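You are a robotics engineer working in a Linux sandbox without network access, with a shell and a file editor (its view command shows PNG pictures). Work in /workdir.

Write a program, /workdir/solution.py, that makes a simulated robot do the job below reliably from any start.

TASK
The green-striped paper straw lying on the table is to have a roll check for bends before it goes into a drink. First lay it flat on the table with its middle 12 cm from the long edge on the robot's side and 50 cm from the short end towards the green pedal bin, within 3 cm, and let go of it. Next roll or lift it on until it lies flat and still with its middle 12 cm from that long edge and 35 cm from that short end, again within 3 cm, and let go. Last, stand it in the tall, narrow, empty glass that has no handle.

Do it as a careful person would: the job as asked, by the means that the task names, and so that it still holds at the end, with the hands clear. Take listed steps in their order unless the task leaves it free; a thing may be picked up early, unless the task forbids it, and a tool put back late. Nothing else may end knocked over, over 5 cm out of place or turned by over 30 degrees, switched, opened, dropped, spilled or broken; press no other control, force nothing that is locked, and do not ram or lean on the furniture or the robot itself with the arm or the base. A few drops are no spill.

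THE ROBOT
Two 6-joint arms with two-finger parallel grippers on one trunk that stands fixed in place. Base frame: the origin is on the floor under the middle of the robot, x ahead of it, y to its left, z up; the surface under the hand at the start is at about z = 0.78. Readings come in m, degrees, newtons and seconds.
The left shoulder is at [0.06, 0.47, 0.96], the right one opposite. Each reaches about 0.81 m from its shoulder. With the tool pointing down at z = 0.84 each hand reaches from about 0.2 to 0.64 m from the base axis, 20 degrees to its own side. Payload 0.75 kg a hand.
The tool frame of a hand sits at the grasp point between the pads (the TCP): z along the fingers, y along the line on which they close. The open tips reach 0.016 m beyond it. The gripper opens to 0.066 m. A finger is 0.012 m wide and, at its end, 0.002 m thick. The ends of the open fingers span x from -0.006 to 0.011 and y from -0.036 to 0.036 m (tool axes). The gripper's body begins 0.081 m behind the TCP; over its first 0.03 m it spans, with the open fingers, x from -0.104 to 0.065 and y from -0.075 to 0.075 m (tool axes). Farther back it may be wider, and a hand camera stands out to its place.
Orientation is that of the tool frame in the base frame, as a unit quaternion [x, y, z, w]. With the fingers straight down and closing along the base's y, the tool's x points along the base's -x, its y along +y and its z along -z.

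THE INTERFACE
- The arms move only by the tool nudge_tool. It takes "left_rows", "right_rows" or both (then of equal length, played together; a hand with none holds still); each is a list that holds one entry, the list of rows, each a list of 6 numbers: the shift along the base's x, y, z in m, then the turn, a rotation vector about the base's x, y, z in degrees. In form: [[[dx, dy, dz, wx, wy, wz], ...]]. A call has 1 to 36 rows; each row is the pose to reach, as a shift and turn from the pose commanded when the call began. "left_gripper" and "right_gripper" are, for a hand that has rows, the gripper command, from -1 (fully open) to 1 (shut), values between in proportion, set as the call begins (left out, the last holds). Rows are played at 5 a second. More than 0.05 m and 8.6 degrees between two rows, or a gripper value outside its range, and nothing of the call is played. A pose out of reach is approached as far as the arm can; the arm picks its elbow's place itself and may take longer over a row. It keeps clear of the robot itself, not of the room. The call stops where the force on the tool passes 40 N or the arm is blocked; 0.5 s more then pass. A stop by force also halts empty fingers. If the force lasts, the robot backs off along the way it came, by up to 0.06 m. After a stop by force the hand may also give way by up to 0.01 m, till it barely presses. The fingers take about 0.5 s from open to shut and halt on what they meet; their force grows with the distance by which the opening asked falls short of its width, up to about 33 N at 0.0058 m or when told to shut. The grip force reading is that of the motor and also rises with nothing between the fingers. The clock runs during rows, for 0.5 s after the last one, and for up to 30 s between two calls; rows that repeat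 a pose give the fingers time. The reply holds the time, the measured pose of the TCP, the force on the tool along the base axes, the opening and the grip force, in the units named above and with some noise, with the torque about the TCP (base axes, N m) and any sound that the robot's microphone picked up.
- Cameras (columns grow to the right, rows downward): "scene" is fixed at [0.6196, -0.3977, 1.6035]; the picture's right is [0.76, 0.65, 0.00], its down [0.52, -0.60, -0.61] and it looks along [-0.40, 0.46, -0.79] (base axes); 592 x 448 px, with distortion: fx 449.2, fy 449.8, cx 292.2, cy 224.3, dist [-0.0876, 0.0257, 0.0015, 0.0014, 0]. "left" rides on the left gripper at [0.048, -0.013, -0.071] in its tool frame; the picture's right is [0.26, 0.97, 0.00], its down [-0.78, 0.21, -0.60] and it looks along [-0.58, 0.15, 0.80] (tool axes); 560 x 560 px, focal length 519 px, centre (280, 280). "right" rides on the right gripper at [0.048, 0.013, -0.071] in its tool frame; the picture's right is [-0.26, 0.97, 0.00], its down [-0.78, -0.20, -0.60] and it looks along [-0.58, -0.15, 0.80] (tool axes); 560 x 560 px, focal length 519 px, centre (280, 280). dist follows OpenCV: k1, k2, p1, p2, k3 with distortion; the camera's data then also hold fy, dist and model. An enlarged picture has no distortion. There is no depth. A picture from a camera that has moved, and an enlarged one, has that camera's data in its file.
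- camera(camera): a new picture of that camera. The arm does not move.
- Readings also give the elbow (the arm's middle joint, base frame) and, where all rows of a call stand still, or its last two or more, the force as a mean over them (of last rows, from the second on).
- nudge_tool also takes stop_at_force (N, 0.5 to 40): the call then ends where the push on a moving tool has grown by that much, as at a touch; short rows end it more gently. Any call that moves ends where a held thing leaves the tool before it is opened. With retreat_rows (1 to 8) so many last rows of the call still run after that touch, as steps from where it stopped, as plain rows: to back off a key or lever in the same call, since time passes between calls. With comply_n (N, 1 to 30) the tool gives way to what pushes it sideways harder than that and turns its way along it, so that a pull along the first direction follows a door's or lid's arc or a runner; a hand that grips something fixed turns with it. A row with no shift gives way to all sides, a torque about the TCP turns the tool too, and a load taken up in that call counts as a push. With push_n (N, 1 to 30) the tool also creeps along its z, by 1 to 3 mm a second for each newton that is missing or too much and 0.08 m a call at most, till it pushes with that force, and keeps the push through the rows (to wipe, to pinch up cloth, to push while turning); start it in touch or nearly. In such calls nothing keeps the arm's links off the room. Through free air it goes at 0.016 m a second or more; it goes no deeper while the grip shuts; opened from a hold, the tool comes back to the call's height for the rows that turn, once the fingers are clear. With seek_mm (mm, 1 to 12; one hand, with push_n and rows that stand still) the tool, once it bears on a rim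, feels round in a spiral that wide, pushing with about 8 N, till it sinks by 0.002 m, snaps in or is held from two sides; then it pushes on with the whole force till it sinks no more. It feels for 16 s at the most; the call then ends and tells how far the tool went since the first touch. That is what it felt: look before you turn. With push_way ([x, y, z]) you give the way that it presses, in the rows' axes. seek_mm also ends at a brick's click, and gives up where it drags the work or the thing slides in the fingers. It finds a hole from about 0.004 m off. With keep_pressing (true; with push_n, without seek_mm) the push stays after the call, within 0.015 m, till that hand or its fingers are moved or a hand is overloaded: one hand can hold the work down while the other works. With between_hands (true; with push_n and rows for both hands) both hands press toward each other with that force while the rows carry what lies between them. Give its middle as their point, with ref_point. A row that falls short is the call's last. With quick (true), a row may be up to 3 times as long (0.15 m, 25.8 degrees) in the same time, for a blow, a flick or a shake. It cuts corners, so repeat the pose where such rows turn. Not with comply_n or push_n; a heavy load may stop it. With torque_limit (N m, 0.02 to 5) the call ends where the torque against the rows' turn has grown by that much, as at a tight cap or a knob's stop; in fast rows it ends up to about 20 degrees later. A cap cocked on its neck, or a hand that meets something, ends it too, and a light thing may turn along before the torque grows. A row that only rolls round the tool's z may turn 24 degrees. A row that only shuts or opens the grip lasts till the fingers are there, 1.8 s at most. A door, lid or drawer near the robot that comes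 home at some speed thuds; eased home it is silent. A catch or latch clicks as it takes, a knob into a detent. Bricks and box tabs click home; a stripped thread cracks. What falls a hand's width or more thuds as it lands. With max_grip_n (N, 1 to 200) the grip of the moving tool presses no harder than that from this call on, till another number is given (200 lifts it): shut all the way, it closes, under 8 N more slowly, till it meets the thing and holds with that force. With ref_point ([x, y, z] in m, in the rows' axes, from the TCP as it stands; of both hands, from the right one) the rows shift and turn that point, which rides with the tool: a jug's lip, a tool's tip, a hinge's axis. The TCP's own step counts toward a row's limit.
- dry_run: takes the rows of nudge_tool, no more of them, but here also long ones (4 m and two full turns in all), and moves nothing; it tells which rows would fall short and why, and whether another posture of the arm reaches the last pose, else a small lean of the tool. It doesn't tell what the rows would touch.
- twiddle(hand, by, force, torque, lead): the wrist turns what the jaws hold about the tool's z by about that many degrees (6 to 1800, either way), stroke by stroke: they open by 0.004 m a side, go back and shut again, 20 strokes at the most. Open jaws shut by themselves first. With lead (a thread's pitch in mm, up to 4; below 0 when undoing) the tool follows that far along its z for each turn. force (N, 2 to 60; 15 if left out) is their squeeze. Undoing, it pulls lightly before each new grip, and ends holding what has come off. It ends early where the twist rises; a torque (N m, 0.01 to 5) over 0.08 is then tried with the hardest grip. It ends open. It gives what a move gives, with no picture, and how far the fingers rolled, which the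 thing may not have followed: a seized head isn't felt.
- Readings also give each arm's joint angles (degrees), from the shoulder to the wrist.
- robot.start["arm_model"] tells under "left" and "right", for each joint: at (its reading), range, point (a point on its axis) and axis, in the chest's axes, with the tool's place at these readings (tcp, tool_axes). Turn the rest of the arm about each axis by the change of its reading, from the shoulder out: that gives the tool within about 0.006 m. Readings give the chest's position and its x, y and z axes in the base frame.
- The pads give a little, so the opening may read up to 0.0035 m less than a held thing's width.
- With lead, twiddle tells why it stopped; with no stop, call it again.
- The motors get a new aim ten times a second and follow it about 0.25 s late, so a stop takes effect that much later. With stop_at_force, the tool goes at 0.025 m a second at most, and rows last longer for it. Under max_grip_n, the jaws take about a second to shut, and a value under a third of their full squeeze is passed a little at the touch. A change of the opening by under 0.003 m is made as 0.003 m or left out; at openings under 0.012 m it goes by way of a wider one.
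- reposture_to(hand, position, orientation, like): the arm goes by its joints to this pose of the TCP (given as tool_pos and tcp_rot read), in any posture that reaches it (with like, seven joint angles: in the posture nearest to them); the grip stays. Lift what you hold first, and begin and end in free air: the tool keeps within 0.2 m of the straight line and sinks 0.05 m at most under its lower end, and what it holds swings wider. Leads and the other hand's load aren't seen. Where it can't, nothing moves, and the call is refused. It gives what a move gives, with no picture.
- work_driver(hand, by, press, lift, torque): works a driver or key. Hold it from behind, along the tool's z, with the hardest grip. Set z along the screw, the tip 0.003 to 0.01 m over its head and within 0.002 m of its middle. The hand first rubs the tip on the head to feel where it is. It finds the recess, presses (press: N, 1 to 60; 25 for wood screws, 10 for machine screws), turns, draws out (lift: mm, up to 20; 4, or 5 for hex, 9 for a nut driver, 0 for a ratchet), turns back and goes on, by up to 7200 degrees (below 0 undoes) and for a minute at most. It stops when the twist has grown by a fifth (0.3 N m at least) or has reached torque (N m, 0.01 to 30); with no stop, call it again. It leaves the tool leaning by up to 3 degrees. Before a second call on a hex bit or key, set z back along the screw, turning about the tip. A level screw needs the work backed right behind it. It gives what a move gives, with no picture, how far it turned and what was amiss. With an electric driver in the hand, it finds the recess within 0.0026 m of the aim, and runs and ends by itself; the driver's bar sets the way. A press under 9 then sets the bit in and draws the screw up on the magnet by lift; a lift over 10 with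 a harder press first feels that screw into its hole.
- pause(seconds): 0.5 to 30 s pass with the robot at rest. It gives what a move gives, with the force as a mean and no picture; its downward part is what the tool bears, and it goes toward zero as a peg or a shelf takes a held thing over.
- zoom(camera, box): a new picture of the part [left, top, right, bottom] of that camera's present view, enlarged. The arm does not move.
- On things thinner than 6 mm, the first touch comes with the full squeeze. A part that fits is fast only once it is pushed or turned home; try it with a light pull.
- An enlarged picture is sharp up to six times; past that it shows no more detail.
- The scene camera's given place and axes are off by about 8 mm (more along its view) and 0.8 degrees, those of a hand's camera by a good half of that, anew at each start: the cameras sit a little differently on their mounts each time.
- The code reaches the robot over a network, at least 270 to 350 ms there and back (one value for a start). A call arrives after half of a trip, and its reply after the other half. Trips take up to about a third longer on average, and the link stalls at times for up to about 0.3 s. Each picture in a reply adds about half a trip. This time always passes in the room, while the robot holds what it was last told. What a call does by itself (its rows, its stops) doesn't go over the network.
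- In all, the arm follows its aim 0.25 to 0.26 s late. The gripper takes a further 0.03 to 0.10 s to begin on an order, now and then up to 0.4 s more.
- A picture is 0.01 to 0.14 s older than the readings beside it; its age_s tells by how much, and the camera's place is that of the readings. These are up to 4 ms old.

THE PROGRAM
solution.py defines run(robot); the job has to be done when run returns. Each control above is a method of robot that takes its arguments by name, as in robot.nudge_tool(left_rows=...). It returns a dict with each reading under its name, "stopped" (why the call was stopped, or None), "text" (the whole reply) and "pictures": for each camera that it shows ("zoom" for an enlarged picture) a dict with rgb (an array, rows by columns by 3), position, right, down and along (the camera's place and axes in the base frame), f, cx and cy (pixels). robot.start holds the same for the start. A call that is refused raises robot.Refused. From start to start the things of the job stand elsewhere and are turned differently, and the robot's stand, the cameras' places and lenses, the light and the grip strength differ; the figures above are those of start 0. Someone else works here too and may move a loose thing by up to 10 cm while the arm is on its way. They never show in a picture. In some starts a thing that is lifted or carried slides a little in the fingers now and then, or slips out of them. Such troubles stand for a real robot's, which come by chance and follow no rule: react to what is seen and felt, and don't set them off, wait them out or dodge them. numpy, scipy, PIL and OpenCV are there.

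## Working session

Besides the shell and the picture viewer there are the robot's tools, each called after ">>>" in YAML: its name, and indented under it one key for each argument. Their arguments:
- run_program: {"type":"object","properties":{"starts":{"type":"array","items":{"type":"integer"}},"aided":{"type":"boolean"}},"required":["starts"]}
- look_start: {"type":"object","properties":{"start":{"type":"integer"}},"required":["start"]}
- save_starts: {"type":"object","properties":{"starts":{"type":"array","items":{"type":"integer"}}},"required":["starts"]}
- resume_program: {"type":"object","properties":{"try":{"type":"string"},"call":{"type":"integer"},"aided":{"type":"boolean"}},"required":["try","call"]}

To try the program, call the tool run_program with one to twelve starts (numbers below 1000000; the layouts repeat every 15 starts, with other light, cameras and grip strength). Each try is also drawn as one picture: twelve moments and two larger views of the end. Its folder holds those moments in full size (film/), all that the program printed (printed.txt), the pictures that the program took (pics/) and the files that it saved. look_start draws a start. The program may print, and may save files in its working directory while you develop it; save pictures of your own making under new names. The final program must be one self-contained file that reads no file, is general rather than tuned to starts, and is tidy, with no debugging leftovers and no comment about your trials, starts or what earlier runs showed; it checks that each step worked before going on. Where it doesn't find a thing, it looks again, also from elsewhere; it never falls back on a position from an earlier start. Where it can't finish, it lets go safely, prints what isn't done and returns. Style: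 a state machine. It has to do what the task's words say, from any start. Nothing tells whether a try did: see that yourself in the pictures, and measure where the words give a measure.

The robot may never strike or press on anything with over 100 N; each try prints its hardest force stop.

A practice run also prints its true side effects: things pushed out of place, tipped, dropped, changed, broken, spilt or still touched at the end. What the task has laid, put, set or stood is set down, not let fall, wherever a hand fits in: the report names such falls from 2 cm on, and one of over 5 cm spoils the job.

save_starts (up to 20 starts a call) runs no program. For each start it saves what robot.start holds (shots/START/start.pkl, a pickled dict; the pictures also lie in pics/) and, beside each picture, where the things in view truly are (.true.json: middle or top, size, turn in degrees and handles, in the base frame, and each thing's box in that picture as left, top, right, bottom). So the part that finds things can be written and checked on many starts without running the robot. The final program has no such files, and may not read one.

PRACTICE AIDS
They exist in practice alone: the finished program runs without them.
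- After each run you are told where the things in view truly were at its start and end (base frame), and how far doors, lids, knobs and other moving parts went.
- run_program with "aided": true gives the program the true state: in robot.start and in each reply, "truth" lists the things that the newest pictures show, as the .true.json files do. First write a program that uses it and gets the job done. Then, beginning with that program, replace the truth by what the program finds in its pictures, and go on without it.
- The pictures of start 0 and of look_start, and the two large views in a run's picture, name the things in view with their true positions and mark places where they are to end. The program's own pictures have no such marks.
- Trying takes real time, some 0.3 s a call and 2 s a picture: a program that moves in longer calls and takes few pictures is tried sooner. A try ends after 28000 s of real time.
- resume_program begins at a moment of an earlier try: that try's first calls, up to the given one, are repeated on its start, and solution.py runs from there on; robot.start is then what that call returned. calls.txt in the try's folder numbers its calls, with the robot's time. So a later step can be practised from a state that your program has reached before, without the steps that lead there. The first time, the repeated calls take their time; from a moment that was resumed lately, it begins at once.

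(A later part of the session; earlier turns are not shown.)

```bash
cd /workdir; ls runs/007_start0; cut -c1-260 runs/007_start0/dbg.txt
```

```text
calls.txt
dbg.txt
film
film.png
pics
printed.txt
solution.py
[  0    0.0]    TRUTH paper straw {'centre': [0.44, 0.128, 0.783], 'yaw': -90.0, 'tilt': 0, 'foot_top_z': [0.78, 0.786]}
[  0    0.0]    TRUTH tall glass {'centre': [0.35, -0.155, 0.855], 'yaw': -70.0, 'tilt': 0, 'foot_top_z': [0.78, 0.93]}
[  0    0.0] == survey step 0
[  1    2.5]   l n=9 d=[ -0.075   0.247   0.062  -5.958  -9.342 -59.749] g=-1.0 -> [0.2953 0.4486 1.0828] h=-60.0 t=10.1 roll=-1.6 w=0.0659 gf=0.1 F=[7.5, -0.7, 1.1]  
[  2    5.3]   r n=10 d=[ 0.02  -0.344  0.019  5.83  -9.141 59.87 ] g=-1.0 -> [ 0.2943 -0.4467  1.0838] h=60.1 t=9.9 roll=1.7 w=0.0659 gf=0.1 F=[8.4, 0.2, 0.3]  
[  3    8.2]   l n=10 d=[  0.035  -0.319  -0.023  10.261   1.067 -30.045] g=None -> [0.3263 0.1338 1.0599] h=-90.0 t=0.0 roll=0.2 w=0.0659 gf=0.1 F=[-11.5, 15.5, -10.4]  
[  4    8.2]    camera {'camera': 'left'}
[  4    8.2]    TRUTH tall glass {'top': [0.35, -0.155, 0.794], 'yaw': -70.0}
[  4    8.2]    TRUTH tall glass {'centre': [0.35, -0.155, 0.855], 'yaw': -70.0, 'tilt': 0, 'foot_top_z': [0.78, 0.93]}
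[  5   10.5]   l n=5 d=[ 0.054  0.136  0.    14.819  2.777 19.906] g=None -> [0.3806 0.2611 1.055 ] h=-70.7 t=-15.4 roll=-0.5 w=0.0659 gf=0.0 F=[4.2, -4.0, -2.7]  
[  5   10.5]    TRUTH tall glass {'top': [0.35, -0.155, 0.794], 'yaw': -70.0}
[  5   10.5]    TRUTH tall glass {'centre': [0.35, -0.155, 0.855], 'yaw': -70.0, 'tilt': 0, 'foot_top_z': [0.78, 0.93]}
[  6   10.5]    camera {'camera': 'left'}
[  7   13.1]   l n=7 d=[ -0.09    0.189   0.025 -22.925 -11.076  10.648] g=None -> [0.2929 0.4558 1.0847] h=-59.3 t=10.2 roll=0.4 w=0.0659 gf=0.0 F=[10.7, -0.5, 5.9]  
[  8   15.3]   r n=7 d=[  0.036   0.227  -0.004 -24.746   4.836  29.772] g=None -> [ 0.3261 -0.2256  1.0784] h=-269.8 t=-14.6 roll=0.0 w=0.0659 gf=0.1 F=[-10.0, -11.1, -8.7]  
[  9   15.3]    camera {'camera': 'right'}
[ 10   17.8]   r n=6 d=[-0.026 -0.194  0.022 -7.378 -0.046 -0.239] g=None -> [ 0.3048 -0.412   1.101 ] h=-269.8 t=-21.9 roll=0.5 w=0.0659 gf=0.2 F=[11.6, 6.5, 4.4]  
[ 11   17.8]    camera {'camera': 'right'}
[ 11   17.8]    TRUTH tall glass {'top': [0.35, -0.155, 0.794], 'yaw': -70.0}
[ 11   17.8]    TRUTH tall glass {'centre': [0.35, -0.155, 0.855], 'yaw': -70.0, 'tilt': 0, 'foot_top_z': [0.78, 0.93]}
[ 12   24.1]   r n=25 d=[   0.115    0.012   -0.001    0.241  -10.357 -169.972] g=None -> [ 0.4169 -0.4057  1.096 ] h=-79.3 t=-14.7 roll=-2.8 w=0.0659 gf=0.1 F=[13.2, 1.0, 8.0]  
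[ 12   24.1]    TRUTH tall glass {'top': [0.35, -0.155, 0.794], 'yaw': -70.0}
[ 12   24.1]    TRUTH tall glass {'centre': [0.35, -0.155, 0.855], 'yaw': -70.0, 'tilt': 0, 'foot_top_z': [0.78, 0.93]}
[ 13   24.1]    camera {'camera': 'right'}
[ 14   29.7]   r n=21 d=[ -0.127  -0.044  -0.016  -1.845 -32.136 137.19 ] g=None -> [ 0.2903 -0.4506  1.086 ] h=59.7 t=9.5 roll=2.5 w=0.0659 gf=0.1 F=[8.5, 0.5, 3.7]  
[ 15   29.7]    camera {'camera': 'scene'}
[ 15   29.7] == look step 0
[ 16   29.7]    camera {'camera': 'scene'}
[ 17   29.7]    camera {'camera': 'left'}
[ 18   29.7]    camera {'camera': 'right'}
[ 18   29.7]    TRUTH tall glass {'top': [0.35, -0.155, 0.794], 'yaw': -70.0}
[ 18   29.7]    TRUTH tall glass {'centre': [0.35, -0.155, 0.855], 'yaw': -70.0, 'tilt': 0, 'foot_top_z': [0.78, 0.93]}
[ 19   29.7]    zoom {'camera': 'scene', 'box': [128, 204, 382, 397]}
[ 19   29.7]    TRUTH tall glass {'top': [0.35, -0.155, 0.794], 'yaw': -70.0}
[ 19   29.7]    TRUTH tall glass {'centre': [0.35, -0.155, 0.855], 'yaw': -70.0, 'tilt': 0, 'foot_top_z': [0.78, 0.93]}
[ 19   29.7]      straw in left (22, [1, 1], [130.0, 311.0, 239.0, 228.0])
[ 19   29.7]      straw in right None
[ 20   29.7]    zoom {'camera': 'scene', 'box': [264, 159, 464, 310]}
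[ 20   29.7]    TRUTH tall glass {'top': [0.35, -0.155, 0.794], 'yaw': -70.0}
[ 20   29.7]    TRUTH tall glass {'centre': [0.35, -0.155, 0.855], 'yaw': -70.0, 'tilt': 0, 'foot_top_z': [0.78, 0.93]}
[ 20   29.7]      straw in scene (22, [1, 1], [424.0, 238.0, 271.0, 413.0])
[ 20   29.7]      lying mid [0.4414 0.1216 0.783 ] way [ 0.0053  1.     -0.    ] misfit 0.0017 doubt 0.0020
[ 20   29.7] -- explain [('left', 22, [1, 1]), ('scene', 22, [1, 1])] mid [0.4414 0.1216 0.783 ] way [ 0.0053  1.     -0.    ] misfit 0.0017 doubt 0.0020 cpu 0.0
[ 20   29.7] -- plan left off 0.072 pick [  0.4418   0.1979   0.7955 269.6985  30.    ] end [  0.3419   0.1605   0.8255 255.      30.    ] target [0.3222 0.0868 0.783 ] rim [ 0.3507 -0.1605  0.929 ] marks [0.3222 0.0868 0.783 ] [ 0.3215 -0.0632  0.783 ] cpu 3.
[ 20   29.7] == pick step 0
[ 21   43.8]   l n=8 d=[  0.149  -0.223  -0.055 -19.438  -4.862 -30.733] g=-0.33333333333333326 -> [0.4343 0.237  1.0283] h=-89.6 t=30.1 roll=-0.7 w=0.0458 gf=0.1 F=[-14.6, 6.4, -6.0]  
[ 21   43.8]    TRUTH tall glass {'top': [0.35, -0.155, 0.794], 'yaw': -70.0}
[ 21   43.8]    TRUTH tall glass {'centre': [0.35, -0.155, 0.855], 'yaw': -70.0, 'tilt': 0, 'foot_top_z': [0.78, 0.93]}
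[ 22   45.6]   l n=5 d=[ 0.008 -0.004 -0.172  0.096 -0.695 -0.703] g=-0.33333333333333326 -> [0.4459 0.2302 0.8624] h=-91.0 t=30.8 roll=0.9 w=0.0458 gf=0.1 F=[5.1, -0.8, 5.8]  
[ 22   45.6]    TRUTH tall glass {'top': [0.35, -0.155, 0.794], 'yaw': -70.0}
[ 22   45.6]    TRUTH tall glass {'centre': [0.35, -0.155, 0.855], 'yaw': -70.0, 'tilt': 0, 'foot_top_z': [0.78, 0.93]}
[ 22   45.6]    TRUTH ice cube {'centre': [0.761, -0.034, 0.796], 'yaw': 71.0, 'tilt': 0, 'foot_top_z': [0.785, 0.807]}
[ 22   45.6]    TRUTH ice cube {'centre': [0.722, -0.087, 0.796], 'yaw': -145.0, 'tilt': 0, 'foot_top_z': [0.785, 0.807]}
[ 22   45.6]    TRUTH ice cube {'centre': [0.75, -0.067, 0.796], 'yaw': -73.0, 'tilt': 0, 'foot_top_z': [0.785, 0.807]}
[ 22   45.6]    TRUTH glass ice bowl {'centre': [0.75, -0.067, 0.798], 'yaw': -90.0, 'tilt': 0, 'foot_top_z': [0.78, 0.817]}
[ 23   45.6]    camera {'camera': 'left'}
[ 23   45.6]    TRUTH tall glass {'top': [0.35, -0.155, 0.794], 'yaw': -70.0}
[ 23   45.6]    TRUTH tall glass {'centre': [0.35, -0.155, 0.855], 'yaw': -70.0, 'tilt': 0, 'foot_top_z': [0.78, 0.93]}
[ 23   45.6]    TRUTH ice cube {'centre': [0.722, -0.046, 0.796], 'yaw': 143.0, 'tilt': 0, 'foot_top_z': [0.785, 0.807]}
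[ 23   45.6]    TRUTH ice cube {'centre': [0.761, -0.034, 0.796], 'yaw': 71.0, 'tilt': 0, 'foot_top_z': [0.785, 0.807]}
[ 23   45.6]    TRUTH ice cube {'centre': [0.722, -0.087, 0.796], 'yaw': -145.0, 'tilt': 0, 'foot_top_z': [0.785, 0.807]}
[ 23   45.6]    TRUTH ice cube {'centre': [0.75, -0.067, 0.796], 'yaw': -73.0, 'tilt': 0, 'foot_top_z': [0.785, 0.807]}
[ 23   45.6]      straw in left (22, [0, 1], [247.0, -18.0, 196.0, 272.0])
[ 23   45.6]      lying mid [0.4414 0.1202 0.7831] way [ 0.0078  1.     -0.0004] misfit 0.0021 doubt 0.0035
[ 24   47.7]   l n=3 d=[-0.004 -0.021 -0.045  0.769  0.86   0.583] g=None -> [0.4378 0.2099 0.8134] h=-90.5 t=29.8 roll=-0.7 w=0.0458 gf=0.1 F=[-8.9, 4.8, 4.7]  
[ 24   47.7]    TRUTH tall glass {'top': [0.35, -0.155, 0.794], 'yaw': -70.0}
[ 24   47.7]    TRUTH tall glass {'centre': [0.35, -0.155, 0.855], 'yaw': -70.0, 'tilt': 0, 'foot_top_z': [0.78, 0.93]}
[ 24   47.7]    TRUTH ice cube {'centre': [0.722, -0.046, 0.796], 'yaw': 143.0, 'tilt': 0, 'foot_top_z': [0.785, 0.807]}
[ 24   47.7]    TRUTH ice cube {'centre': [0.761, -0.034, 0.796], 'yaw': 71.0, 'tilt': 0, 'foot_top_z': [0.785, 0.807]}
[ 24   47.7]    TRUTH ice cube {'centre': [0.722, -0.087, 0.796], 'yaw': -145.0, 'tilt': 0, 'foot_top_z': [0.785, 0.807]}
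[ 24   47.7]    TRUTH ice cube {'centre': [0.75, -0.067, 0.796], 'yaw': -73.0, 'tilt': 0, 'foot_top_z': [0.785, 0.807]}
[ 25   48.7]   l n=1 d=[ 0.004 -0.003 -0.001 -0.161 -0.698  0.078] g=None -> [0.4401 0.2078 0.8109] h=-90.1 t=29.7 roll=-0.1 w=0.0458 gf=0.1 F=[-12.4, 6.0, 3.4]  
[ 25   48.7]    TRUTH tall glass {'top': [0.35, -0.155, 0.794], 'yaw': -70.0}
[ 25   48.7]    TRUTH tall glass {'centre': [0.35, -0.155, 0.855], 'yaw': -70.0, 'tilt': 0, 'foot_top_z': [0.78, 0.93]}
[ 25   48.7]    TRUTH ice cube {'centre': [0.722, -0.046, 0.796], 'yaw': 143.0, 'tilt': 0, 'foot_top_z': [0.785, 0.807]}
[ 25   48.7]    TRUTH ice cube {'centre': [0.761, -0.034, 0.796], 'yaw': 71.0, 'tilt': 0, 'foot_top_z': [0.785, 0.807]}
[ 25   48.7]    TRUTH ice cube {'centre': [0.722, -0.087, 0.796], 'yaw': -145.0, 'tilt': 0, 'foot_top_z': [0.785, 0.807]}
[ 25   48.7]    TRUTH ice cube {'centre': [0.75, -0.067, 0.796], 'yaw': -73.0, 'tilt': 0, 'foot_top_z': [0.785, 0.807]}
[ 26   48.7]    camera {'camera': 'left'}
[ 26   48.7]    TRUTH tall glass {'top': [0.35, -0.155, 0.794], 'yaw': -70.0}
[ 26   48.7]    TRUTH tall glass {'centre': [0.35, -0.155, 0.855], 'yaw': -70.0, 'tilt': 0, 'foot_top_z': [0.78, 0.93]}
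[ 26   48.7]    TRUTH ice cube {'centre': [0.722, -0.046, 0.796], 'yaw': 143.0, 'tilt': 0, 'foot_top_z': [0.785, 0.807]}
[ 26   48.7]    TRUTH ice cube {'centre': [0.761, -0.034, 0.796], 'yaw': 71.0, 'tilt': 0, 'foot_top_z': [0.785, 0.807]}
[ 26   48.7]    TRUTH ice cube {'centre': [0.722, -0.087, 0.796], 'yaw': -145.0, 'tilt': 0, 'foot_top_z': [0.785, 0.807]}
[ 26   48.7]    TRUTH ice cube {'centre': [0.75, -0.067, 0.796], 'yaw': -73.0, 'tilt': 0, 'foot_top_z': [0.785, 0.807]}
[ 26   48.7]      straw in left (22, [1, 1], [262.0, 82.0, 185.0, 356.0])
[ 27   50.3]   l n=1 d=[ 0.002 -0.011 -0.013 -0.336 -0.134 -0.325] g=None -> [0.4422 0.1972 0.7974] h=-90.7 t=30.2 roll=-0.1 w=0.0458 gf=0.0 F=[-12.2, 6.1, 5.2]  
[ 27   50.3]    TRUTH tall glass {'top': [0.35, -0.155, 0.794], 'yaw': -70.0}
[ 27   50.3]    TRUTH tall glass {'centre': [0.35, -0.155, 0.855], 'yaw': -70.0, 'tilt': 0, 'foot_top_z': [0.78, 0.93]}
[ 27   50.3]    TRUTH ice cube {'centre': [0.722, -0.046, 0.796], 'yaw': 143.0, 'tilt': 0, 'foot_top_z': [0.785, 0.807]}
[ 27   50.3]    TRUTH ice cube {'centre': [0.761, -0.034, 0.796], 'yaw': 71.0, 'tilt': 0, 'foot_top_z': [0.785, 0.807]}
[ 27   50.3]    TRUTH ice cube {'centre': [0.722, -0.087, 0.796], 'yaw': -145.0, 'tilt': 0, 'foot_top_z': [0.785, 0.807]}
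[ 27   50.3]    TRUTH ice cube {'centre': [0.75, -0.067, 0.796], 'yaw': -73.0, 'tilt': 0, 'foot_top_z': [0.785, 0.807]}
[ 28   51.8]   l n=1 d=[ 0.     0.    -0.004  0.     0.     0.   ] g=None -> [0.4426 0.1961 0.7956] h=-90.8 t=30.3 roll=-0.1 w=0.0432 gf=1.5 F=[-12.3, 6.0, 8.1]  
[ 28   51.8]    TRUTH tall glass {'top': [0.35, -0.155, 0.794], 'yaw': -70.0}
[ 28   51.8]    TRUTH ice cube {'centre': [0.722, -0.046, 0.796], 'yaw': 143.0, 'tilt': 0, 'foot_top_z': [0.785, 0.807]}
[ 28   51.8]    TRUTH tall glass {'centre': [0.35, -0.155, 0.855], 'yaw': -70.0, 'tilt': 0, 'foot_top_z': [0.78, 0.93]}
[ 28   51.8]    TRUTH ice cube {'centre': [0.761, -0.034, 0.796], 'yaw': 71.0, 'tilt': 0, 'foot_top_z': [0.785, 0.807]}
[ 28   51.8]    TRUTH ice cube {'centre': [0.722, -0.087, 0.796], 'yaw': -145.0, 'tilt': 0, 'foot_top_z': [0.785, 0.807]}
[ 28   51.8]    TRUTH ice cube {'centre': [0.75, -0.067, 0.796], 'yaw': -73.0, 'tilt': 0, 'foot_top_z': [0.785, 0.807]}
[ 29   52.8]   l n=1 d=[ 0.     0.    -0.004  0.     0.     0.   ] g=None -> [0.4431 0.1959 0.7956] h=-90.9 t=30.4 roll=0.2 w=0.0435 gf=2.3 F=[-13.4, 9.7, 14.6]  
[ 29   52.8]    TRUTH tall glass {'top': [0.35, -0.155, 0.794], 'yaw': -70.0}
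[ 29   52.8]    TRUTH ice cube {'centre': [0.722, -0.046, 0.796], 'yaw': 143.0, 'tilt': 0, 'foot_top_z': [0.785, 0.807]}
[ 29   52.8]    TRUTH tall glass {'centre': [0.35, -0.155, 0.855], 'yaw': -70.0, 'tilt': 0, 'foot_top_z': [0.78, 0.93]}
[ 29   52.8]    TRUTH ice cube {'centre': [0.761, -0.034, 0.796], 'yaw': 71.0, 'tilt': 0, 'foot_top_z': [0.785, 0.807]}
[ 29   52.8]    TRUTH ice cube {'centre': [0.722, -0.087, 0.796], 'yaw': -145.0, 'tilt': 0, 'foot_top_z': [0.785, 0.807]}
[ 29   52.8]    TRUTH ice cube {'centre': [0.75, -0.067, 0.796], 'yaw': -73.0, 'tilt': 0, 'foot_top_z': [0.785, 0.807]}
[ 30   53.8]   l n=1 d=[0.    0.    0.003 0.    0.    0.   ] g=None -> [0.4434 0.1956 0.7956] h=-90.7 t=30.3 roll=0.0 w=0.0435 gf=1.8 F=[-15.4, 10.3, 9.5]  
[ 30   53.8]    TRUTH tall glass {'top': [0.35, -0.155, 0.794], 'yaw': -70.0}
[ 30   53.8]    TRUTH ice cube {'centre': [0.722, -0.046, 0.796], 'yaw': 143.0, 'tilt': 0, 'foot_top_z': [0.785, 0.807]}
[ 30   53.8]    TRUTH tall glass {'centre': [0.35, -0.155, 0.855], 'yaw': -70.0, 'tilt': 0, 'foot_top_z': [0.78, 0.93]}
[ 30   53.8]    TRUTH ice cube {'centre': [0.761, -0.034, 0.796], 'yaw': 71.0, 'tilt': 0, 'foot_top_z': [0.785, 0.807]}
[ 30   53.8]    TRUTH ice cube {'centre': [0.722, -0.087, 0.796], 'yaw': -145.0, 'tilt': 0, 'foot_top_z': [0.785, 0.807]}
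[ 30   53.8]    TRUTH ice cube {'centre': [0.75, -0.067, 0.796], 'yaw': -73.0, 'tilt': 0, 'foot_top_z': [0.785, 0.807]}
[ 31   58.4]   l n=4 d=[0. 0. 0. 0. 0. 0.] g=1.0 -> [0.4441 0.1932 0.7954] h=-90.6 t=30.5 roll=0.3 w=0.0048 gf=7.2 F=[-9.7, 4.0, 6.0]  
[ 31   58.4]    TRUTH paper straw {'centre': [0.448, 0.128, 0.783], 'yaw': -90.0, 'tilt': 23, 'foot_top_z': [0.779, 0.787]}
[ 31   58.4]    TRUTH tall glass {'top': [0.35, -0.155, 0.794], 'yaw': -70.0}
[ 31   58.4]    TRUTH ice cube {'centre': [0.722, -0.046, 0.796], 'yaw': 143.0, 'tilt': 0, 'foot_top_z': [0.785, 0.807]}
[ 31   58.4]    TRUTH tall glass {'centre': [0.35, -0.155, 0.855], 'yaw': -70.0, 'tilt': 0, 'foot_top_z': [0.78, 0.93]}
[ 31   58.4]    TRUTH ice cube {'centre': [0.761, -0.034, 0.796], 'yaw': 71.0, 'tilt': 0, 'foot_top_z': [0.785, 0.807]}
[ 31   58.4]    TRUTH ice cube {'centre': [0.722, -0.087, 0.796], 'yaw': -145.0, 'tilt': 0, 'foot_top_z': [0.785, 0.807]}
[ 31   58.4]    TRUTH ice cube {'centre': [0.75, -0.067, 0.796], 'yaw': -73.0, 'tilt': 0, 'foot_top_z': [0.785, 0.807]}
[ 32   59.6]   l n=2 d=[ 0.     0.     0.03   0.003  0.327 -0.   ] g=None -> [0.4384 0.197  0.8056] h=-90.6 t=29.3 roll=-1.5 w=0.0048 gf=7.2 F=[-2.9, -0.1, -8.6]  
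[ 32   59.6]    TRUTH paper straw {'centre': [0.442, 0.131, 0.793], 'yaw': -90.0, 'tilt': 24, 'foot_top_z': [0.788, 0.797]}
[ 32   59.6]    TRUTH tall glass {'top': [0.35, -0.155, 0.794], 'yaw': -70.0}
[ 32   59.6]    TRUTH tall glass {'centre': [0.35, -0.155, 0.855], 'yaw': -70.0, 'tilt': 0, 'foot_top_z': [0.78, 0.93]}
[ 32   59.6]    TRUTH ice cube {'centre': [0.722, -0.046, 0.796], 'yaw': 143.0, 'tilt': 0, 'foot_top_z': [0.785, 0.807]}
[ 32   59.6]    TRUTH ice cube {'centre': [0.761, -0.034, 0.796], 'yaw': 71.0, 'tilt': 0, 'foot_top_z': [0.785, 0.807]}
[ 32   59.6]    TRUTH ice cube {'centre': [0.722, -0.087, 0.796], 'yaw': -145.0, 'tilt': 0, 'foot_top_z': [0.785, 0.807]}
[ 32   59.6]    TRUTH ice cube {'centre': [0.75, -0.067, 0.796], 'yaw': -73.0, 'tilt': 0, 'foot_top_z': [0.785, 0.807]}
[ 33   60.9]   l n=2 d=[ 0.004 -0.     0.02  -0.675 -1.521  0.131] g=None -> [0.4432 0.1971 0.8273] h=-90.2 t=30.1 roll=-0.2 w=0.0048 gf=6.8 F=[-0.1, -0.2, -8.4]  
[ 33   60.9]    TRUTH paper straw {'centre': [0.447, 0.131, 0.815], 'yaw': -90.0, 'tilt': 22, 'foot_top_z': [0.811, 0.82]}
[ 33   60.9]    TRUTH tall glass {'top': [0.35, -0.155, 0.794], 'yaw': -70.0}
[ 33   60.9]    TRUTH tall glass {'centre': [0.35, -0.155, 0.855], 'yaw': -70.0, 'tilt': 0, 'foot_top_z': [0.78, 0.93]}
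[ 33   60.9]    TRUTH ice cube {'centre': [0.722, -0.046, 0.796], 'yaw': 143.0, 'tilt': 0, 'foot_top_z': [0.785, 0.807]}
< truncated lines 143-436 >
...e {'centre': [0.722, -0.087, 0.796], 'yaw': -145.0, 'tilt': 0, 'foot_top_z': [0.785, 0.807]}
[ 90  139.4]    TRUTH ice cube {'centre': [0.75, -0.067, 0.796], 'yaw': -73.0, 'tilt': 0, 'foot_top_z': [0.785, 0.807]}
[ 91  140.4]   r n=1 d=[ 0.     0.    -0.004  0.     0.     0.   ] g=None -> [ 0.3574 -0.01    0.7985] h=60.9 t=-0.2 roll=0.3 w=0.0451 gf=0.8 F=[-6.1, -9.7, 15.8]  
[ 91  140.4]    TRUTH tall glass {'top': [0.35, -0.155, 0.794], 'yaw': -70.0}
[ 91  140.4]    TRUTH tall glass {'centre': [0.35, -0.155, 0.855], 'yaw': -70.0, 'tilt': 0, 'foot_top_z': [0.78, 0.93]}
[ 91  140.4]    TRUTH ice cube {'centre': [0.722, -0.046, 0.796], 'yaw': 143.0, 'tilt': 0, 'foot_top_z': [0.785, 0.807]}
[ 91  140.4]    TRUTH ice cube {'centre': [0.722, -0.087, 0.796], 'yaw': -145.0, 'tilt': 0, 'foot_top_z': [0.785, 0.807]}
[ 91  140.4]    TRUTH ice cube {'centre': [0.75, -0.067, 0.796], 'yaw': -73.0, 'tilt': 0, 'foot_top_z': [0.785, 0.807]}
[ 92  141.4]   r n=1 d=[0.    0.    0.005 0.    0.    0.   ] g=None -> [ 0.3575 -0.0099  0.7984] h=61.1 t=-0.2 roll=0.3 w=0.0451 gf=0.5 F=[-6.0, -9.2, 11.8]  
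[ 92  141.4]    TRUTH tall glass {'top': [0.35, -0.155, 0.794], 'yaw': -70.0}
[ 92  141.4]    TRUTH tall glass {'centre': [0.35, -0.155, 0.855], 'yaw': -70.0, 'tilt': 0, 'foot_top_z': [0.78, 0.93]}
[ 92  141.4]    TRUTH ice cube {'centre': [0.722, -0.046, 0.796], 'yaw': 143.0, 'tilt': 0, 'foot_top_z': [0.785, 0.807]}
[ 92  141.4]    TRUTH ice cube {'centre': [0.722, -0.087, 0.796], 'yaw': -145.0, 'tilt': 0, 'foot_top_z': [0.785, 0.807]}
[ 92  141.4]    TRUTH ice cube {'centre': [0.75, -0.067, 0.796], 'yaw': -73.0, 'tilt': 0, 'foot_top_z': [0.785, 0.807]}
[ 93  146.5]   r n=4 d=[0. 0. 0. 0. 0. 0.] g=1.0 -> [ 0.3522 -0.0061  0.7975] h=60.9 t=-0.1 roll=0.7 w=0.0045 gf=8.0 F=[-13.2, -16.3, 8.5]  
[ 93  146.5]    TRUTH paper straw {'centre': [0.319, -0.069, 0.783], 'yaw': -115.0, 'tilt': 22, 'foot_top_z': [0.779, 0.787]}
[ 93  146.5]    TRUTH tall glass {'top': [0.35, -0.155, 0.794], 'yaw': -70.0}
[ 93  146.5]    TRUTH tall glass {'centre': [0.35, -0.155, 0.855], 'yaw': -70.0, 'tilt': 0, 'foot_top_z': [0.78, 0.93]}
[ 93  146.5]    TRUTH ice cube {'centre': [0.722, -0.046, 0.796], 'yaw': 143.0, 'tilt': 0, 'foot_top_z': [0.785, 0.807]}
[ 93  146.5]    TRUTH ice cube {'centre': [0.722, -0.087, 0.796], 'yaw': -145.0, 'tilt': 0, 'foot_top_z': [0.785, 0.807]}
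[ 93  146.5]    TRUTH ice cube {'centre': [0.75, -0.067, 0.796], 'yaw': -73.0, 'tilt': 0, 'foot_top_z': [0.785, 0.807]}
[ 94  147.7]   r n=2 d=[ 0.     0.     0.03  -0.353 -0.635  0.   ] g=None -> [ 0.3543 -0.0148  0.8017] h=60.7 t=-2.4 roll=-0.2 w=0.0045 gf=8.1 F=[-2.6, -3.2, -5.6]  
[ 94  147.7]    TRUTH paper straw {'centre': [0.321, -0.078, 0.79], 'yaw': -115.0, 'tilt': 21, 'foot_top_z': [0.782, 0.797]}
[ 94  147.7]    TRUTH tall glass {'top': [0.35, -0.155, 0.794], 'yaw': -70.0}
[ 94  147.7]    TRUTH tall glass {'centre': [0.35, -0.155, 0.855], 'yaw': -70.0, 'tilt': 0, 'foot_top_z': [0.78, 0.93]}
[ 94  147.7]    TRUTH ice cube {'centre': [0.722, -0.046, 0.796], 'yaw': 143.0, 'tilt': 0, 'foot_top_z': [0.785, 0.807]}
[ 94  147.7]    TRUTH ice cube {'centre': [0.722, -0.087, 0.796], 'yaw': -145.0, 'tilt': 0, 'foot_top_z': [0.785, 0.807]}
[ 94  147.7]    TRUTH ice cube {'centre': [0.75, -0.067, 0.796], 'yaw': -73.0, 'tilt': 0, 'foot_top_z': [0.785, 0.807]}
[ 95  148.9]   r n=2 d=[ 0.003  0.006  0.024  2.17  -0.987 -0.028] g=None -> [ 0.3575 -0.0105  0.8184] h=60.8 t=-0.8 roll=-0.3 w=0.0045 gf=7.1 F=[0.6, 4.2, -7.4]  
[ 95  148.9]    TRUTH paper straw {'centre': [0.325, -0.073, 0.805], 'yaw': -115.0, 'tilt': 21, 'foot_top_z': [0.8, 0.81]}
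[ 95  148.9]    TRUTH tall glass {'top': [0.35, -0.155, 0.794], 'yaw': -70.0}
[ 95  148.9]    TRUTH tall glass {'centre': [0.35, -0.155, 0.855], 'yaw': -70.0, 'tilt': 0, 'foot_top_z': [0.78, 0.93]}
[ 95  148.9]    TRUTH ice cube {'centre': [0.722, -0.046, 0.796], 'yaw': 143.0, 'tilt': 0, 'foot_top_z': [0.785, 0.807]}
[ 95  148.9]    TRUTH ice cube {'centre': [0.722, -0.087, 0.796], 'yaw': -145.0, 'tilt': 0, 'foot_top_z': [0.785, 0.807]}
[ 95  148.9]    TRUTH ice cube {'centre': [0.75, -0.067, 0.796], 'yaw': -73.0, 'tilt': 0, 'foot_top_z': [0.785, 0.807]}
[ 95  148.9] == stand step 2
[ 96  156.9]   r n=36 d=[ -0.021  -0.132   0.316  31.544 -75.927 -64.116] g=None -> [ 0.3423 -0.1352  1.1612] h=-16.0 t=78.8 roll=-0.7 w=0.0045 gf=8.1 F=[-1.6, -15.5, -4.1]  
[ 96  156.9]    TRUTH paper straw {'centre': [0.334, -0.126, 1.09], 'yaw': -174.0, 'tilt': 79, 'foot_top_z': [0.993, 1.188]}
[ 96  156.9]    TRUTH tall glass {'top': [0.35, -0.155, 0.794], 'yaw': -70.0}
[ 96  156.9]    TRUTH tall glass {'centre': [0.35, -0.155, 0.855], 'yaw': -70.0, 'tilt': 0, 'foot_top_z': [0.78, 0.93]}
[ 97  158.7]   r n=4 d=[ -0.002  -0.019  -0.013  -3.769 -10.61  -13.868] g=None -> [ 0.3393 -0.154   1.1482] h=-29.8 t=90.3 roll=-0.3 w=0.0045 gf=8.0 F=[-4.9, -14.9, -1.7]  
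[ 97  158.7]    TRUTH paper straw {'centre': [0.344, -0.15, 1.078], 'yaw': -100.0, 'tilt': 90, 'foot_top_z': [0.979, 1.176]}
[ 97  158.7]    TRUTH tall glass {'top': [0.35, -0.155, 0.794], 'yaw': -70.0}
[ 97  158.7]    TRUTH tall glass {'centre': [0.35, -0.155, 0.855], 'yaw': -70.0, 'tilt': 0, 'foot_top_z': [0.78, 0.93]}
[ 98  161.3]   l n=9 d=[  0.12   -0.282  -0.021 -25.132  -4.707 -38.857] g=None -> [0.4019 0.1727 1.0553] h=-99.0 t=34.7 roll=0.2 w=0.0659 gf=0.0 F=[-14.8, 7.7, -7.0]  
[ 98  161.3]    TRUTH paper straw {'centre': [0.345, -0.15, 1.078], 'yaw': -93.0, 'tilt': 90, 'foot_top_z': [0.979, 1.176]}
[ 98  161.3]    TRUTH tall glass {'top': [0.35, -0.155, 0.794], 'yaw': -70.0}
[ 98  161.3]    TRUTH tall glass {'centre': [0.35, -0.155, 0.855], 'yaw': -70.0, 'tilt': 0, 'foot_top_z': [0.78, 0.93]}
[ 99  161.3]    camera {'camera': 'left'}
[ 99  161.3]    TRUTH paper straw {'centre': [0.345, -0.15, 1.078], 'yaw': -93.0, 'tilt': 90, 'foot_top_z': [0.979, 1.177]}
[ 99  161.3]    TRUTH tall glass {'top': [0.35, -0.155, 0.794], 'yaw': -70.0}
[ 99  161.3]    TRUTH tall glass {'centre': [0.35, -0.155, 0.855], 'yaw': -70.0, 'tilt': 0, 'foot_top_z': [0.78, 0.93]}
[100  161.3]    zoom {'camera': 'scene', 'box': [105, 166, 401, 390]}
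[100  161.3]    TRUTH paper straw {'centre': [0.345, -0.15, 1.078], 'yaw': -93.0, 'tilt': 90, 'foot_top_z': [0.98, 1.177]}
[100  161.3]    TRUTH tall glass {'top': [0.35, -0.155, 0.794], 'yaw': -70.0}
[100  161.3]    TRUTH tall glass {'centre': [0.35, -0.155, 0.855], 'yaw': -70.0, 'tilt': 0, 'foot_top_z': [0.78, 0.93]}
[100  161.3]      straw in scene (22, [1, 1], [290.0, 67.0, 297.0, 234.0])
[100  161.3]      straw in left (19, [1, 1], [201.0, 287.0, 157.0, 506.0])
[100  161.3] -- see_held mid [ 0.3464 -0.1564  1.073 ] way [0.0123 0.0344 0.9993] misfit 0.0022 doubt 0.0025 rim [ 0.3503 -0.16    0.9288] held [ 0.1737 -0.0013  0.007  -0.0232  0.0049  0.0068] cpu 0.1
[101  163.7]   r n=2 d=[ 0.006 -0.001 -0.019  0.402  0.197 -0.001] g=None -> [ 0.3457 -0.1554  1.1328] h=-30.2 t=90.5 roll=0.8 w=0.0045 gf=7.8 F=[-0.7, 2.4, 4.9]  
[101  163.7]    TRUTH paper straw {'centre': [0.351, -0.151, 1.062], 'yaw': -93.0, 'tilt': 90, 'foot_top_z': [0.963, 1.16]}
[101  163.7]    TRUTH tall glass {'top': [0.35, -0.155, 0.794], 'yaw': -70.0}
[101  163.7]    TRUTH tall glass {'centre': [0.35, -0.155, 0.855], 'yaw': -70.0, 'tilt': 0, 'foot_top_z': [0.78, 0.93]}
[102  163.7]    camera {'camera': 'left'}
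[102  163.7]    TRUTH tall glass {'top': [0.35, -0.155, 0.794], 'yaw': -70.0}
[102  163.7]    TRUTH tall glass {'centre': [0.35, -0.155, 0.855], 'yaw': -70.0, 'tilt': 0, 'foot_top_z': [0.78, 0.93]}
[103  163.7]    zoom {'camera': 'scene', 'box': [107, 169, 401, 391]}
[103  163.7]    TRUTH paper straw {'centre': [0.351, -0.151, 1.061], 'yaw': -93.0, 'tilt': 90, 'foot_top_z': [0.963, 1.16]}
[103  163.7]    TRUTH tall glass {'top': [0.35, -0.155, 0.794], 'yaw': -70.0}
[103  163.7]    TRUTH tall glass {'centre': [0.35, -0.155, 0.855], 'yaw': -70.0, 'tilt': 0, 'foot_top_z': [0.78, 0.93]}
[103  163.7]      straw in scene (22, [1, 1], [295.0, 86.0, 303.0, 244.0])
[103  163.7]      straw in left (22, [1, 1], [160.0, 536.0, 211.0, 275.0])
[103  163.7] -- see_held mid [ 0.3529 -0.1574  1.0615] way [0.009  0.0232 0.9997] misfit 0.0020 doubt 0.0023 rim [ 0.3508 -0.1603  0.9289] held [ 0.1698 -0.0029  0.0062 -0.027   0.0046  0.007 ] cpu 0.1
[104  166.5]   r n=4 d=[ 0.     0.001 -0.063 -0.575  0.592  0.002] g=None -> [ 0.3448 -0.1564  1.0707] h=-30.4 t=90.2 roll=0.1 w=0.0045 gf=8.1 F=[-0.3, 2.2, 5.4]  
[104  166.5]    TRUTH paper straw {'centre': [0.35, -0.152, 0.998], 'yaw': -114.0, 'tilt': 89, 'foot_top_z': [0.899, 1.097]}
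[104  166.5]    TRUTH tall glass {'top': [0.35, -0.155, 0.794], 'yaw': -70.0}
[104  166.5]    TRUTH tall glass {'centre': [0.35, -0.155, 0.855], 'yaw': -70.0, 'tilt': 0, 'foot_top_z': [0.78, 0.93]}
[105  166.5]    camera {'camera': 'left'}
[105  166.5]    TRUTH paper straw {'centre': [0.35, -0.152, 0.998], 'yaw': -114.0, 'tilt': 89, 'foot_top_z': [0.899, 1.096]}
[105  166.5]    TRUTH tall glass {'top': [0.35, -0.155, 0.794], 'yaw': -70.0}
[105  166.5]    TRUTH tall glass {'centre': [0.35, -0.155, 0.855], 'yaw': -70.0, 'tilt': 0, 'foot_top_z': [0.78, 0.93]}
[106  166.5]    zoom {'camera': 'scene', 'box': [111, 179, 398, 395]}
[106  166.5]    TRUTH tall glass {'top': [0.35, -0.155, 0.794], 'yaw': -70.0}
[106  166.5]    TRUTH tall glass {'centre': [0.35, -0.155, 0.855], 'yaw': -70.0, 'tilt': 0, 'foot_top_z': [0.78, 0.93]}
[106  166.5]      straw in scene (22, [1, 1], [299.0, 128.0, 302.0, 266.0])
[106  166.5]      straw in left (22, [1, 1], [221.0, 202.0, 180.0, 438.0])
[106  166.5] -- see_held mid [ 0.3511 -0.158   0.9955] way [0.0278 0.0236 0.9993] misfit 0.0016 doubt 0.0023 rim [ 0.3508 -0.1607  0.929 ] held [ 0.1737 -0.002   0.0044 -0.0232  0.0052  0.0075] cpu 0.1
[107  169.6]   r n=5 d=[-0.    -0.001 -0.083 -0.473 -0.525 -0.001] g=None -> [ 0.3455 -0.1557  0.991 ] h=-30.4 t=90.6 roll=-0.1 w=0.0045 gf=8.1 F=[-0.8, 3.6, 5.0]  
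[107  169.6]    TRUTH paper straw {'centre': [0.351, -0.151, 0.916], 'yaw': -117.0, 'tilt': 89, 'foot_top_z': [0.818, 1.015]}
[107  169.6]    TRUTH tall glass {'top': [0.35, -0.155, 0.794], 'yaw': -70.0}
[107  169.6]    TRUTH tall glass {'centre': [0.35, -0.155, 0.855], 'yaw': -70.0, 'tilt': 0, 'foot_top_z': [0.78, 0.93]}
[107  169.6]    TRUTH ice cube {'centre': [0.722, -0.087, 0.796], 'yaw': -145.0, 'tilt': 0, 'foot_top_z': [0.785, 0.807]}
[107  169.6]    TRUTH ice cube {'centre': [0.722, -0.046, 0.796], 'yaw': 143.0, 'tilt': 0, 'foot_top_z': [0.785, 0.807]}
[108  170.8]   r n=2 d=[-0.001 -0.002 -0.02  -0.075 -0.298  0.   ] g=None -> [ 0.3451 -0.1566  0.9683] h=-30.3 t=91.1 roll=-0.2 w=0.0045 gf=8.0 F=[0.3, 1.0, 4.1]  
[108  170.8]    TRUTH paper straw {'centre': [0.351, -0.152, 0.893], 'yaw': -110.0, 'tilt': 89, 'foot_top_z': [0.795, 0.992]}
[108  170.8]    TRUTH tall glass {'top': [0.35, -0.155, 0.794], 'yaw': -70.0}
[108  170.8]    TRUTH tall glass {'centre': [0.35, -0.155, 0.855], 'yaw': -70.0, 'tilt': 0, 'foot_top_z': [0.78, 0.93]}
[108  170.8]    TRUTH ice cube {'centre': [0.722, -0.087, 0.796], 'yaw': -145.0, 'tilt': 0, 'foot_top_z': [0.785, 0.807]}
[108  170.8]    TRUTH ice cube {'centre': [0.722, -0.046, 0.796], 'yaw': 143.0, 'tilt': 0, 'foot_top_z': [0.785, 0.807]}
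[109  172.6]   r n=4 d=[0. 0. 0. 0. 0. 0.] g=-0.33333333333333326 -> [ 0.3449 -0.1581  0.9661] h=-30.2 t=91.3 roll=-0.3 w=0.0445 gf=0.1 F=[-0.1, 4.3, 3.7]  
[109  172.6]    TRUTH paper straw {'centre': [0.356, -0.144, 0.892], 'yaw': -118.0, 'tilt': 86, 'foot_top_z': [0.794, 0.99]}
[109  172.6]    TRUTH tall glass {'top': [0.35, -0.155, 0.794], 'yaw': -70.0}
[109  172.6]    TRUTH tall glass {'centre': [0.35, -0.155, 0.855], 'yaw': -70.0, 'tilt': 0, 'foot_top_z': [0.78, 0.93]}
[109  172.6]    TRUTH ice cube {'centre': [0.722, -0.087, 0.796], 'yaw': -145.0, 'tilt': 0, 'foot_top_z': [0.785, 0.807]}
[109  172.6]    TRUTH ice cube {'centre': [0.722, -0.046, 0.796], 'yaw': 143.0, 'tilt': 0, 'foot_top_z': [0.785, 0.807]}
[110  174.2]   r n=4 d=[-0.061  0.035 -0.002  0.286 -0.166 -0.   ] g=None -> [ 0.283  -0.1246  0.9623] h=-30.0 t=91.5 roll=-0.1 w=0.0445 gf=0.1 F=[-0.6, -15.0, 3.6]  
[110  174.2]    TRUTH paper straw {'centre': [0.343, -0.138, 0.891], 'yaw': -74.0, 'tilt': 94, 'foot_top_z': [0.794, 0.988]}
[110  174.2]    TRUTH tall glass {'top': [0.35, -0.155, 0.794], 'yaw': -70.0}
[110  174.2]    TRUTH tall glass {'centre': [0.35, -0.155, 0.855], 'yaw': -70.0, 'tilt': 0, 'foot_top_z': [0.78, 0.93]}
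[110  174.2] == look step 2
[111  175.4]   r n=2 d=[ 0.     0.     0.068  0.08  -0.046 -0.   ] g=None -> [ 0.2831 -0.1211  1.0141] h=-30.0 t=92.0 roll=-2.0 w=0.0445 gf=0.1 F=[-0.5, -1.8, -7.8]  
[111  175.4]    TRUTH tall glass {'top': [0.35, -0.155, 0.794], 'yaw': -70.0}
[111  175.4]    TRUTH tall glass {'centre': [0.35, -0.155, 0.855], 'yaw': -70.0, 'tilt': 0, 'foot_top_z': [0.78, 0.93]}
[112  179.8]   r n=18 d=[  0.007  -0.329   0.066 -21.389  86.747  71.548] g=-1.0 -> [ 0.2886 -0.4489  1.0991] h=57.0 t=9.2 roll=1.0 w=0.0656 gf=0.1 F=[-8.1, 1.7, -9.9]  
[112  179.8]    TRUTH tall glass {'top': [0.35, -0.155, 0.794], 'yaw': -70.0}
[112  179.8]    TRUTH tall glass {'centre': [0.35, -0.155, 0.855], 'yaw': -70.0, 'tilt': 0, 'foot_top_z': [0.78, 0.93]}
[113  182.5]   l n=9 d=[-0.112  0.277  0.025 24.747  4.766 38.374] g=-1.0 -> [0.2998 0.4443 1.0852] h=-61.0 t=10.7 roll=-0.3 w=0.0659 gf=0.0 F=[12.6, -0.3, 5.9]  
[113  182.5]    TRUTH tall glass {'top': [0.35, -0.155, 0.794], 'yaw': -70.0}
[113  182.5]    TRUTH tall glass {'centre': [0.35, -0.155, 0.855], 'yaw': -70.0, 'tilt': 0, 'foot_top_z': [0.78, 0.93]}
[114  182.5]    camera {'camera': 'scene'}
[114  182.5]    TRUTH tall glass {'top': [0.35, -0.155, 0.794], 'yaw': -70.0}
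[114  182.5]    TRUTH tall glass {'centre': [0.35, -0.155, 0.855], 'yaw': -70.0, 'tilt': 0, 'foot_top_z': [0.78, 0.93]}
[115  182.5]    camera {'camera': 'left'}
[116  182.5]    camera {'camera': 'right'}
[117  182.5]    zoom {'camera': 'scene', 'box': [128, 204, 383, 397]}
[117  182.5]      straw in left None
[117  182.5]      straw in right None
[118  182.5]    zoom {'camera': 'scene', 'box': [129, 217, 385, 411]}
[118  182.5]      straw in scene (18, [1, 1], [316.0, 109.0, 304.0, 248.0])
[118  182.5]      lying mid [ 0.3087 -0.1131  0.783 ] way [ 0.627 -0.779  0.   ] misfit 0.0000 doubt 0.0034
[118  182.5] -- explain [('scene', 18, [1, 1])] None cpu 0.0
[119  182.5]    zoom {'camera': 'scene', 'box': [251, 164, 454, 317]}
[119  182.5]      straw in scene (16, [1, 0], [39.0, 296.0, 27.0, 444.0])
[119  182.5]      lying mid [ 0.3091 -0.1135  0.783 ] way [ 0.6269 -0.7791  0.    ] misfit 0.0004 doubt 0.0025
[119  182.5] -- explain [('scene', 18, [1, 1]), ('scene', 16, [1, 0])] mid [ 0.3091 -0.1135  0.783 ] way [ 0.6269 -0.7791  0.    ] misfit 0.0004 doubt 0.0025 cpu 0.0
[119  182.5] -- plan None cpu 2.5
[119  182.5] PRINT No hand can take the straw as it lies.
[119  182.5] == give_up step 2
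[119  182.5] PRINT Not done: stand the straw in the glass
```

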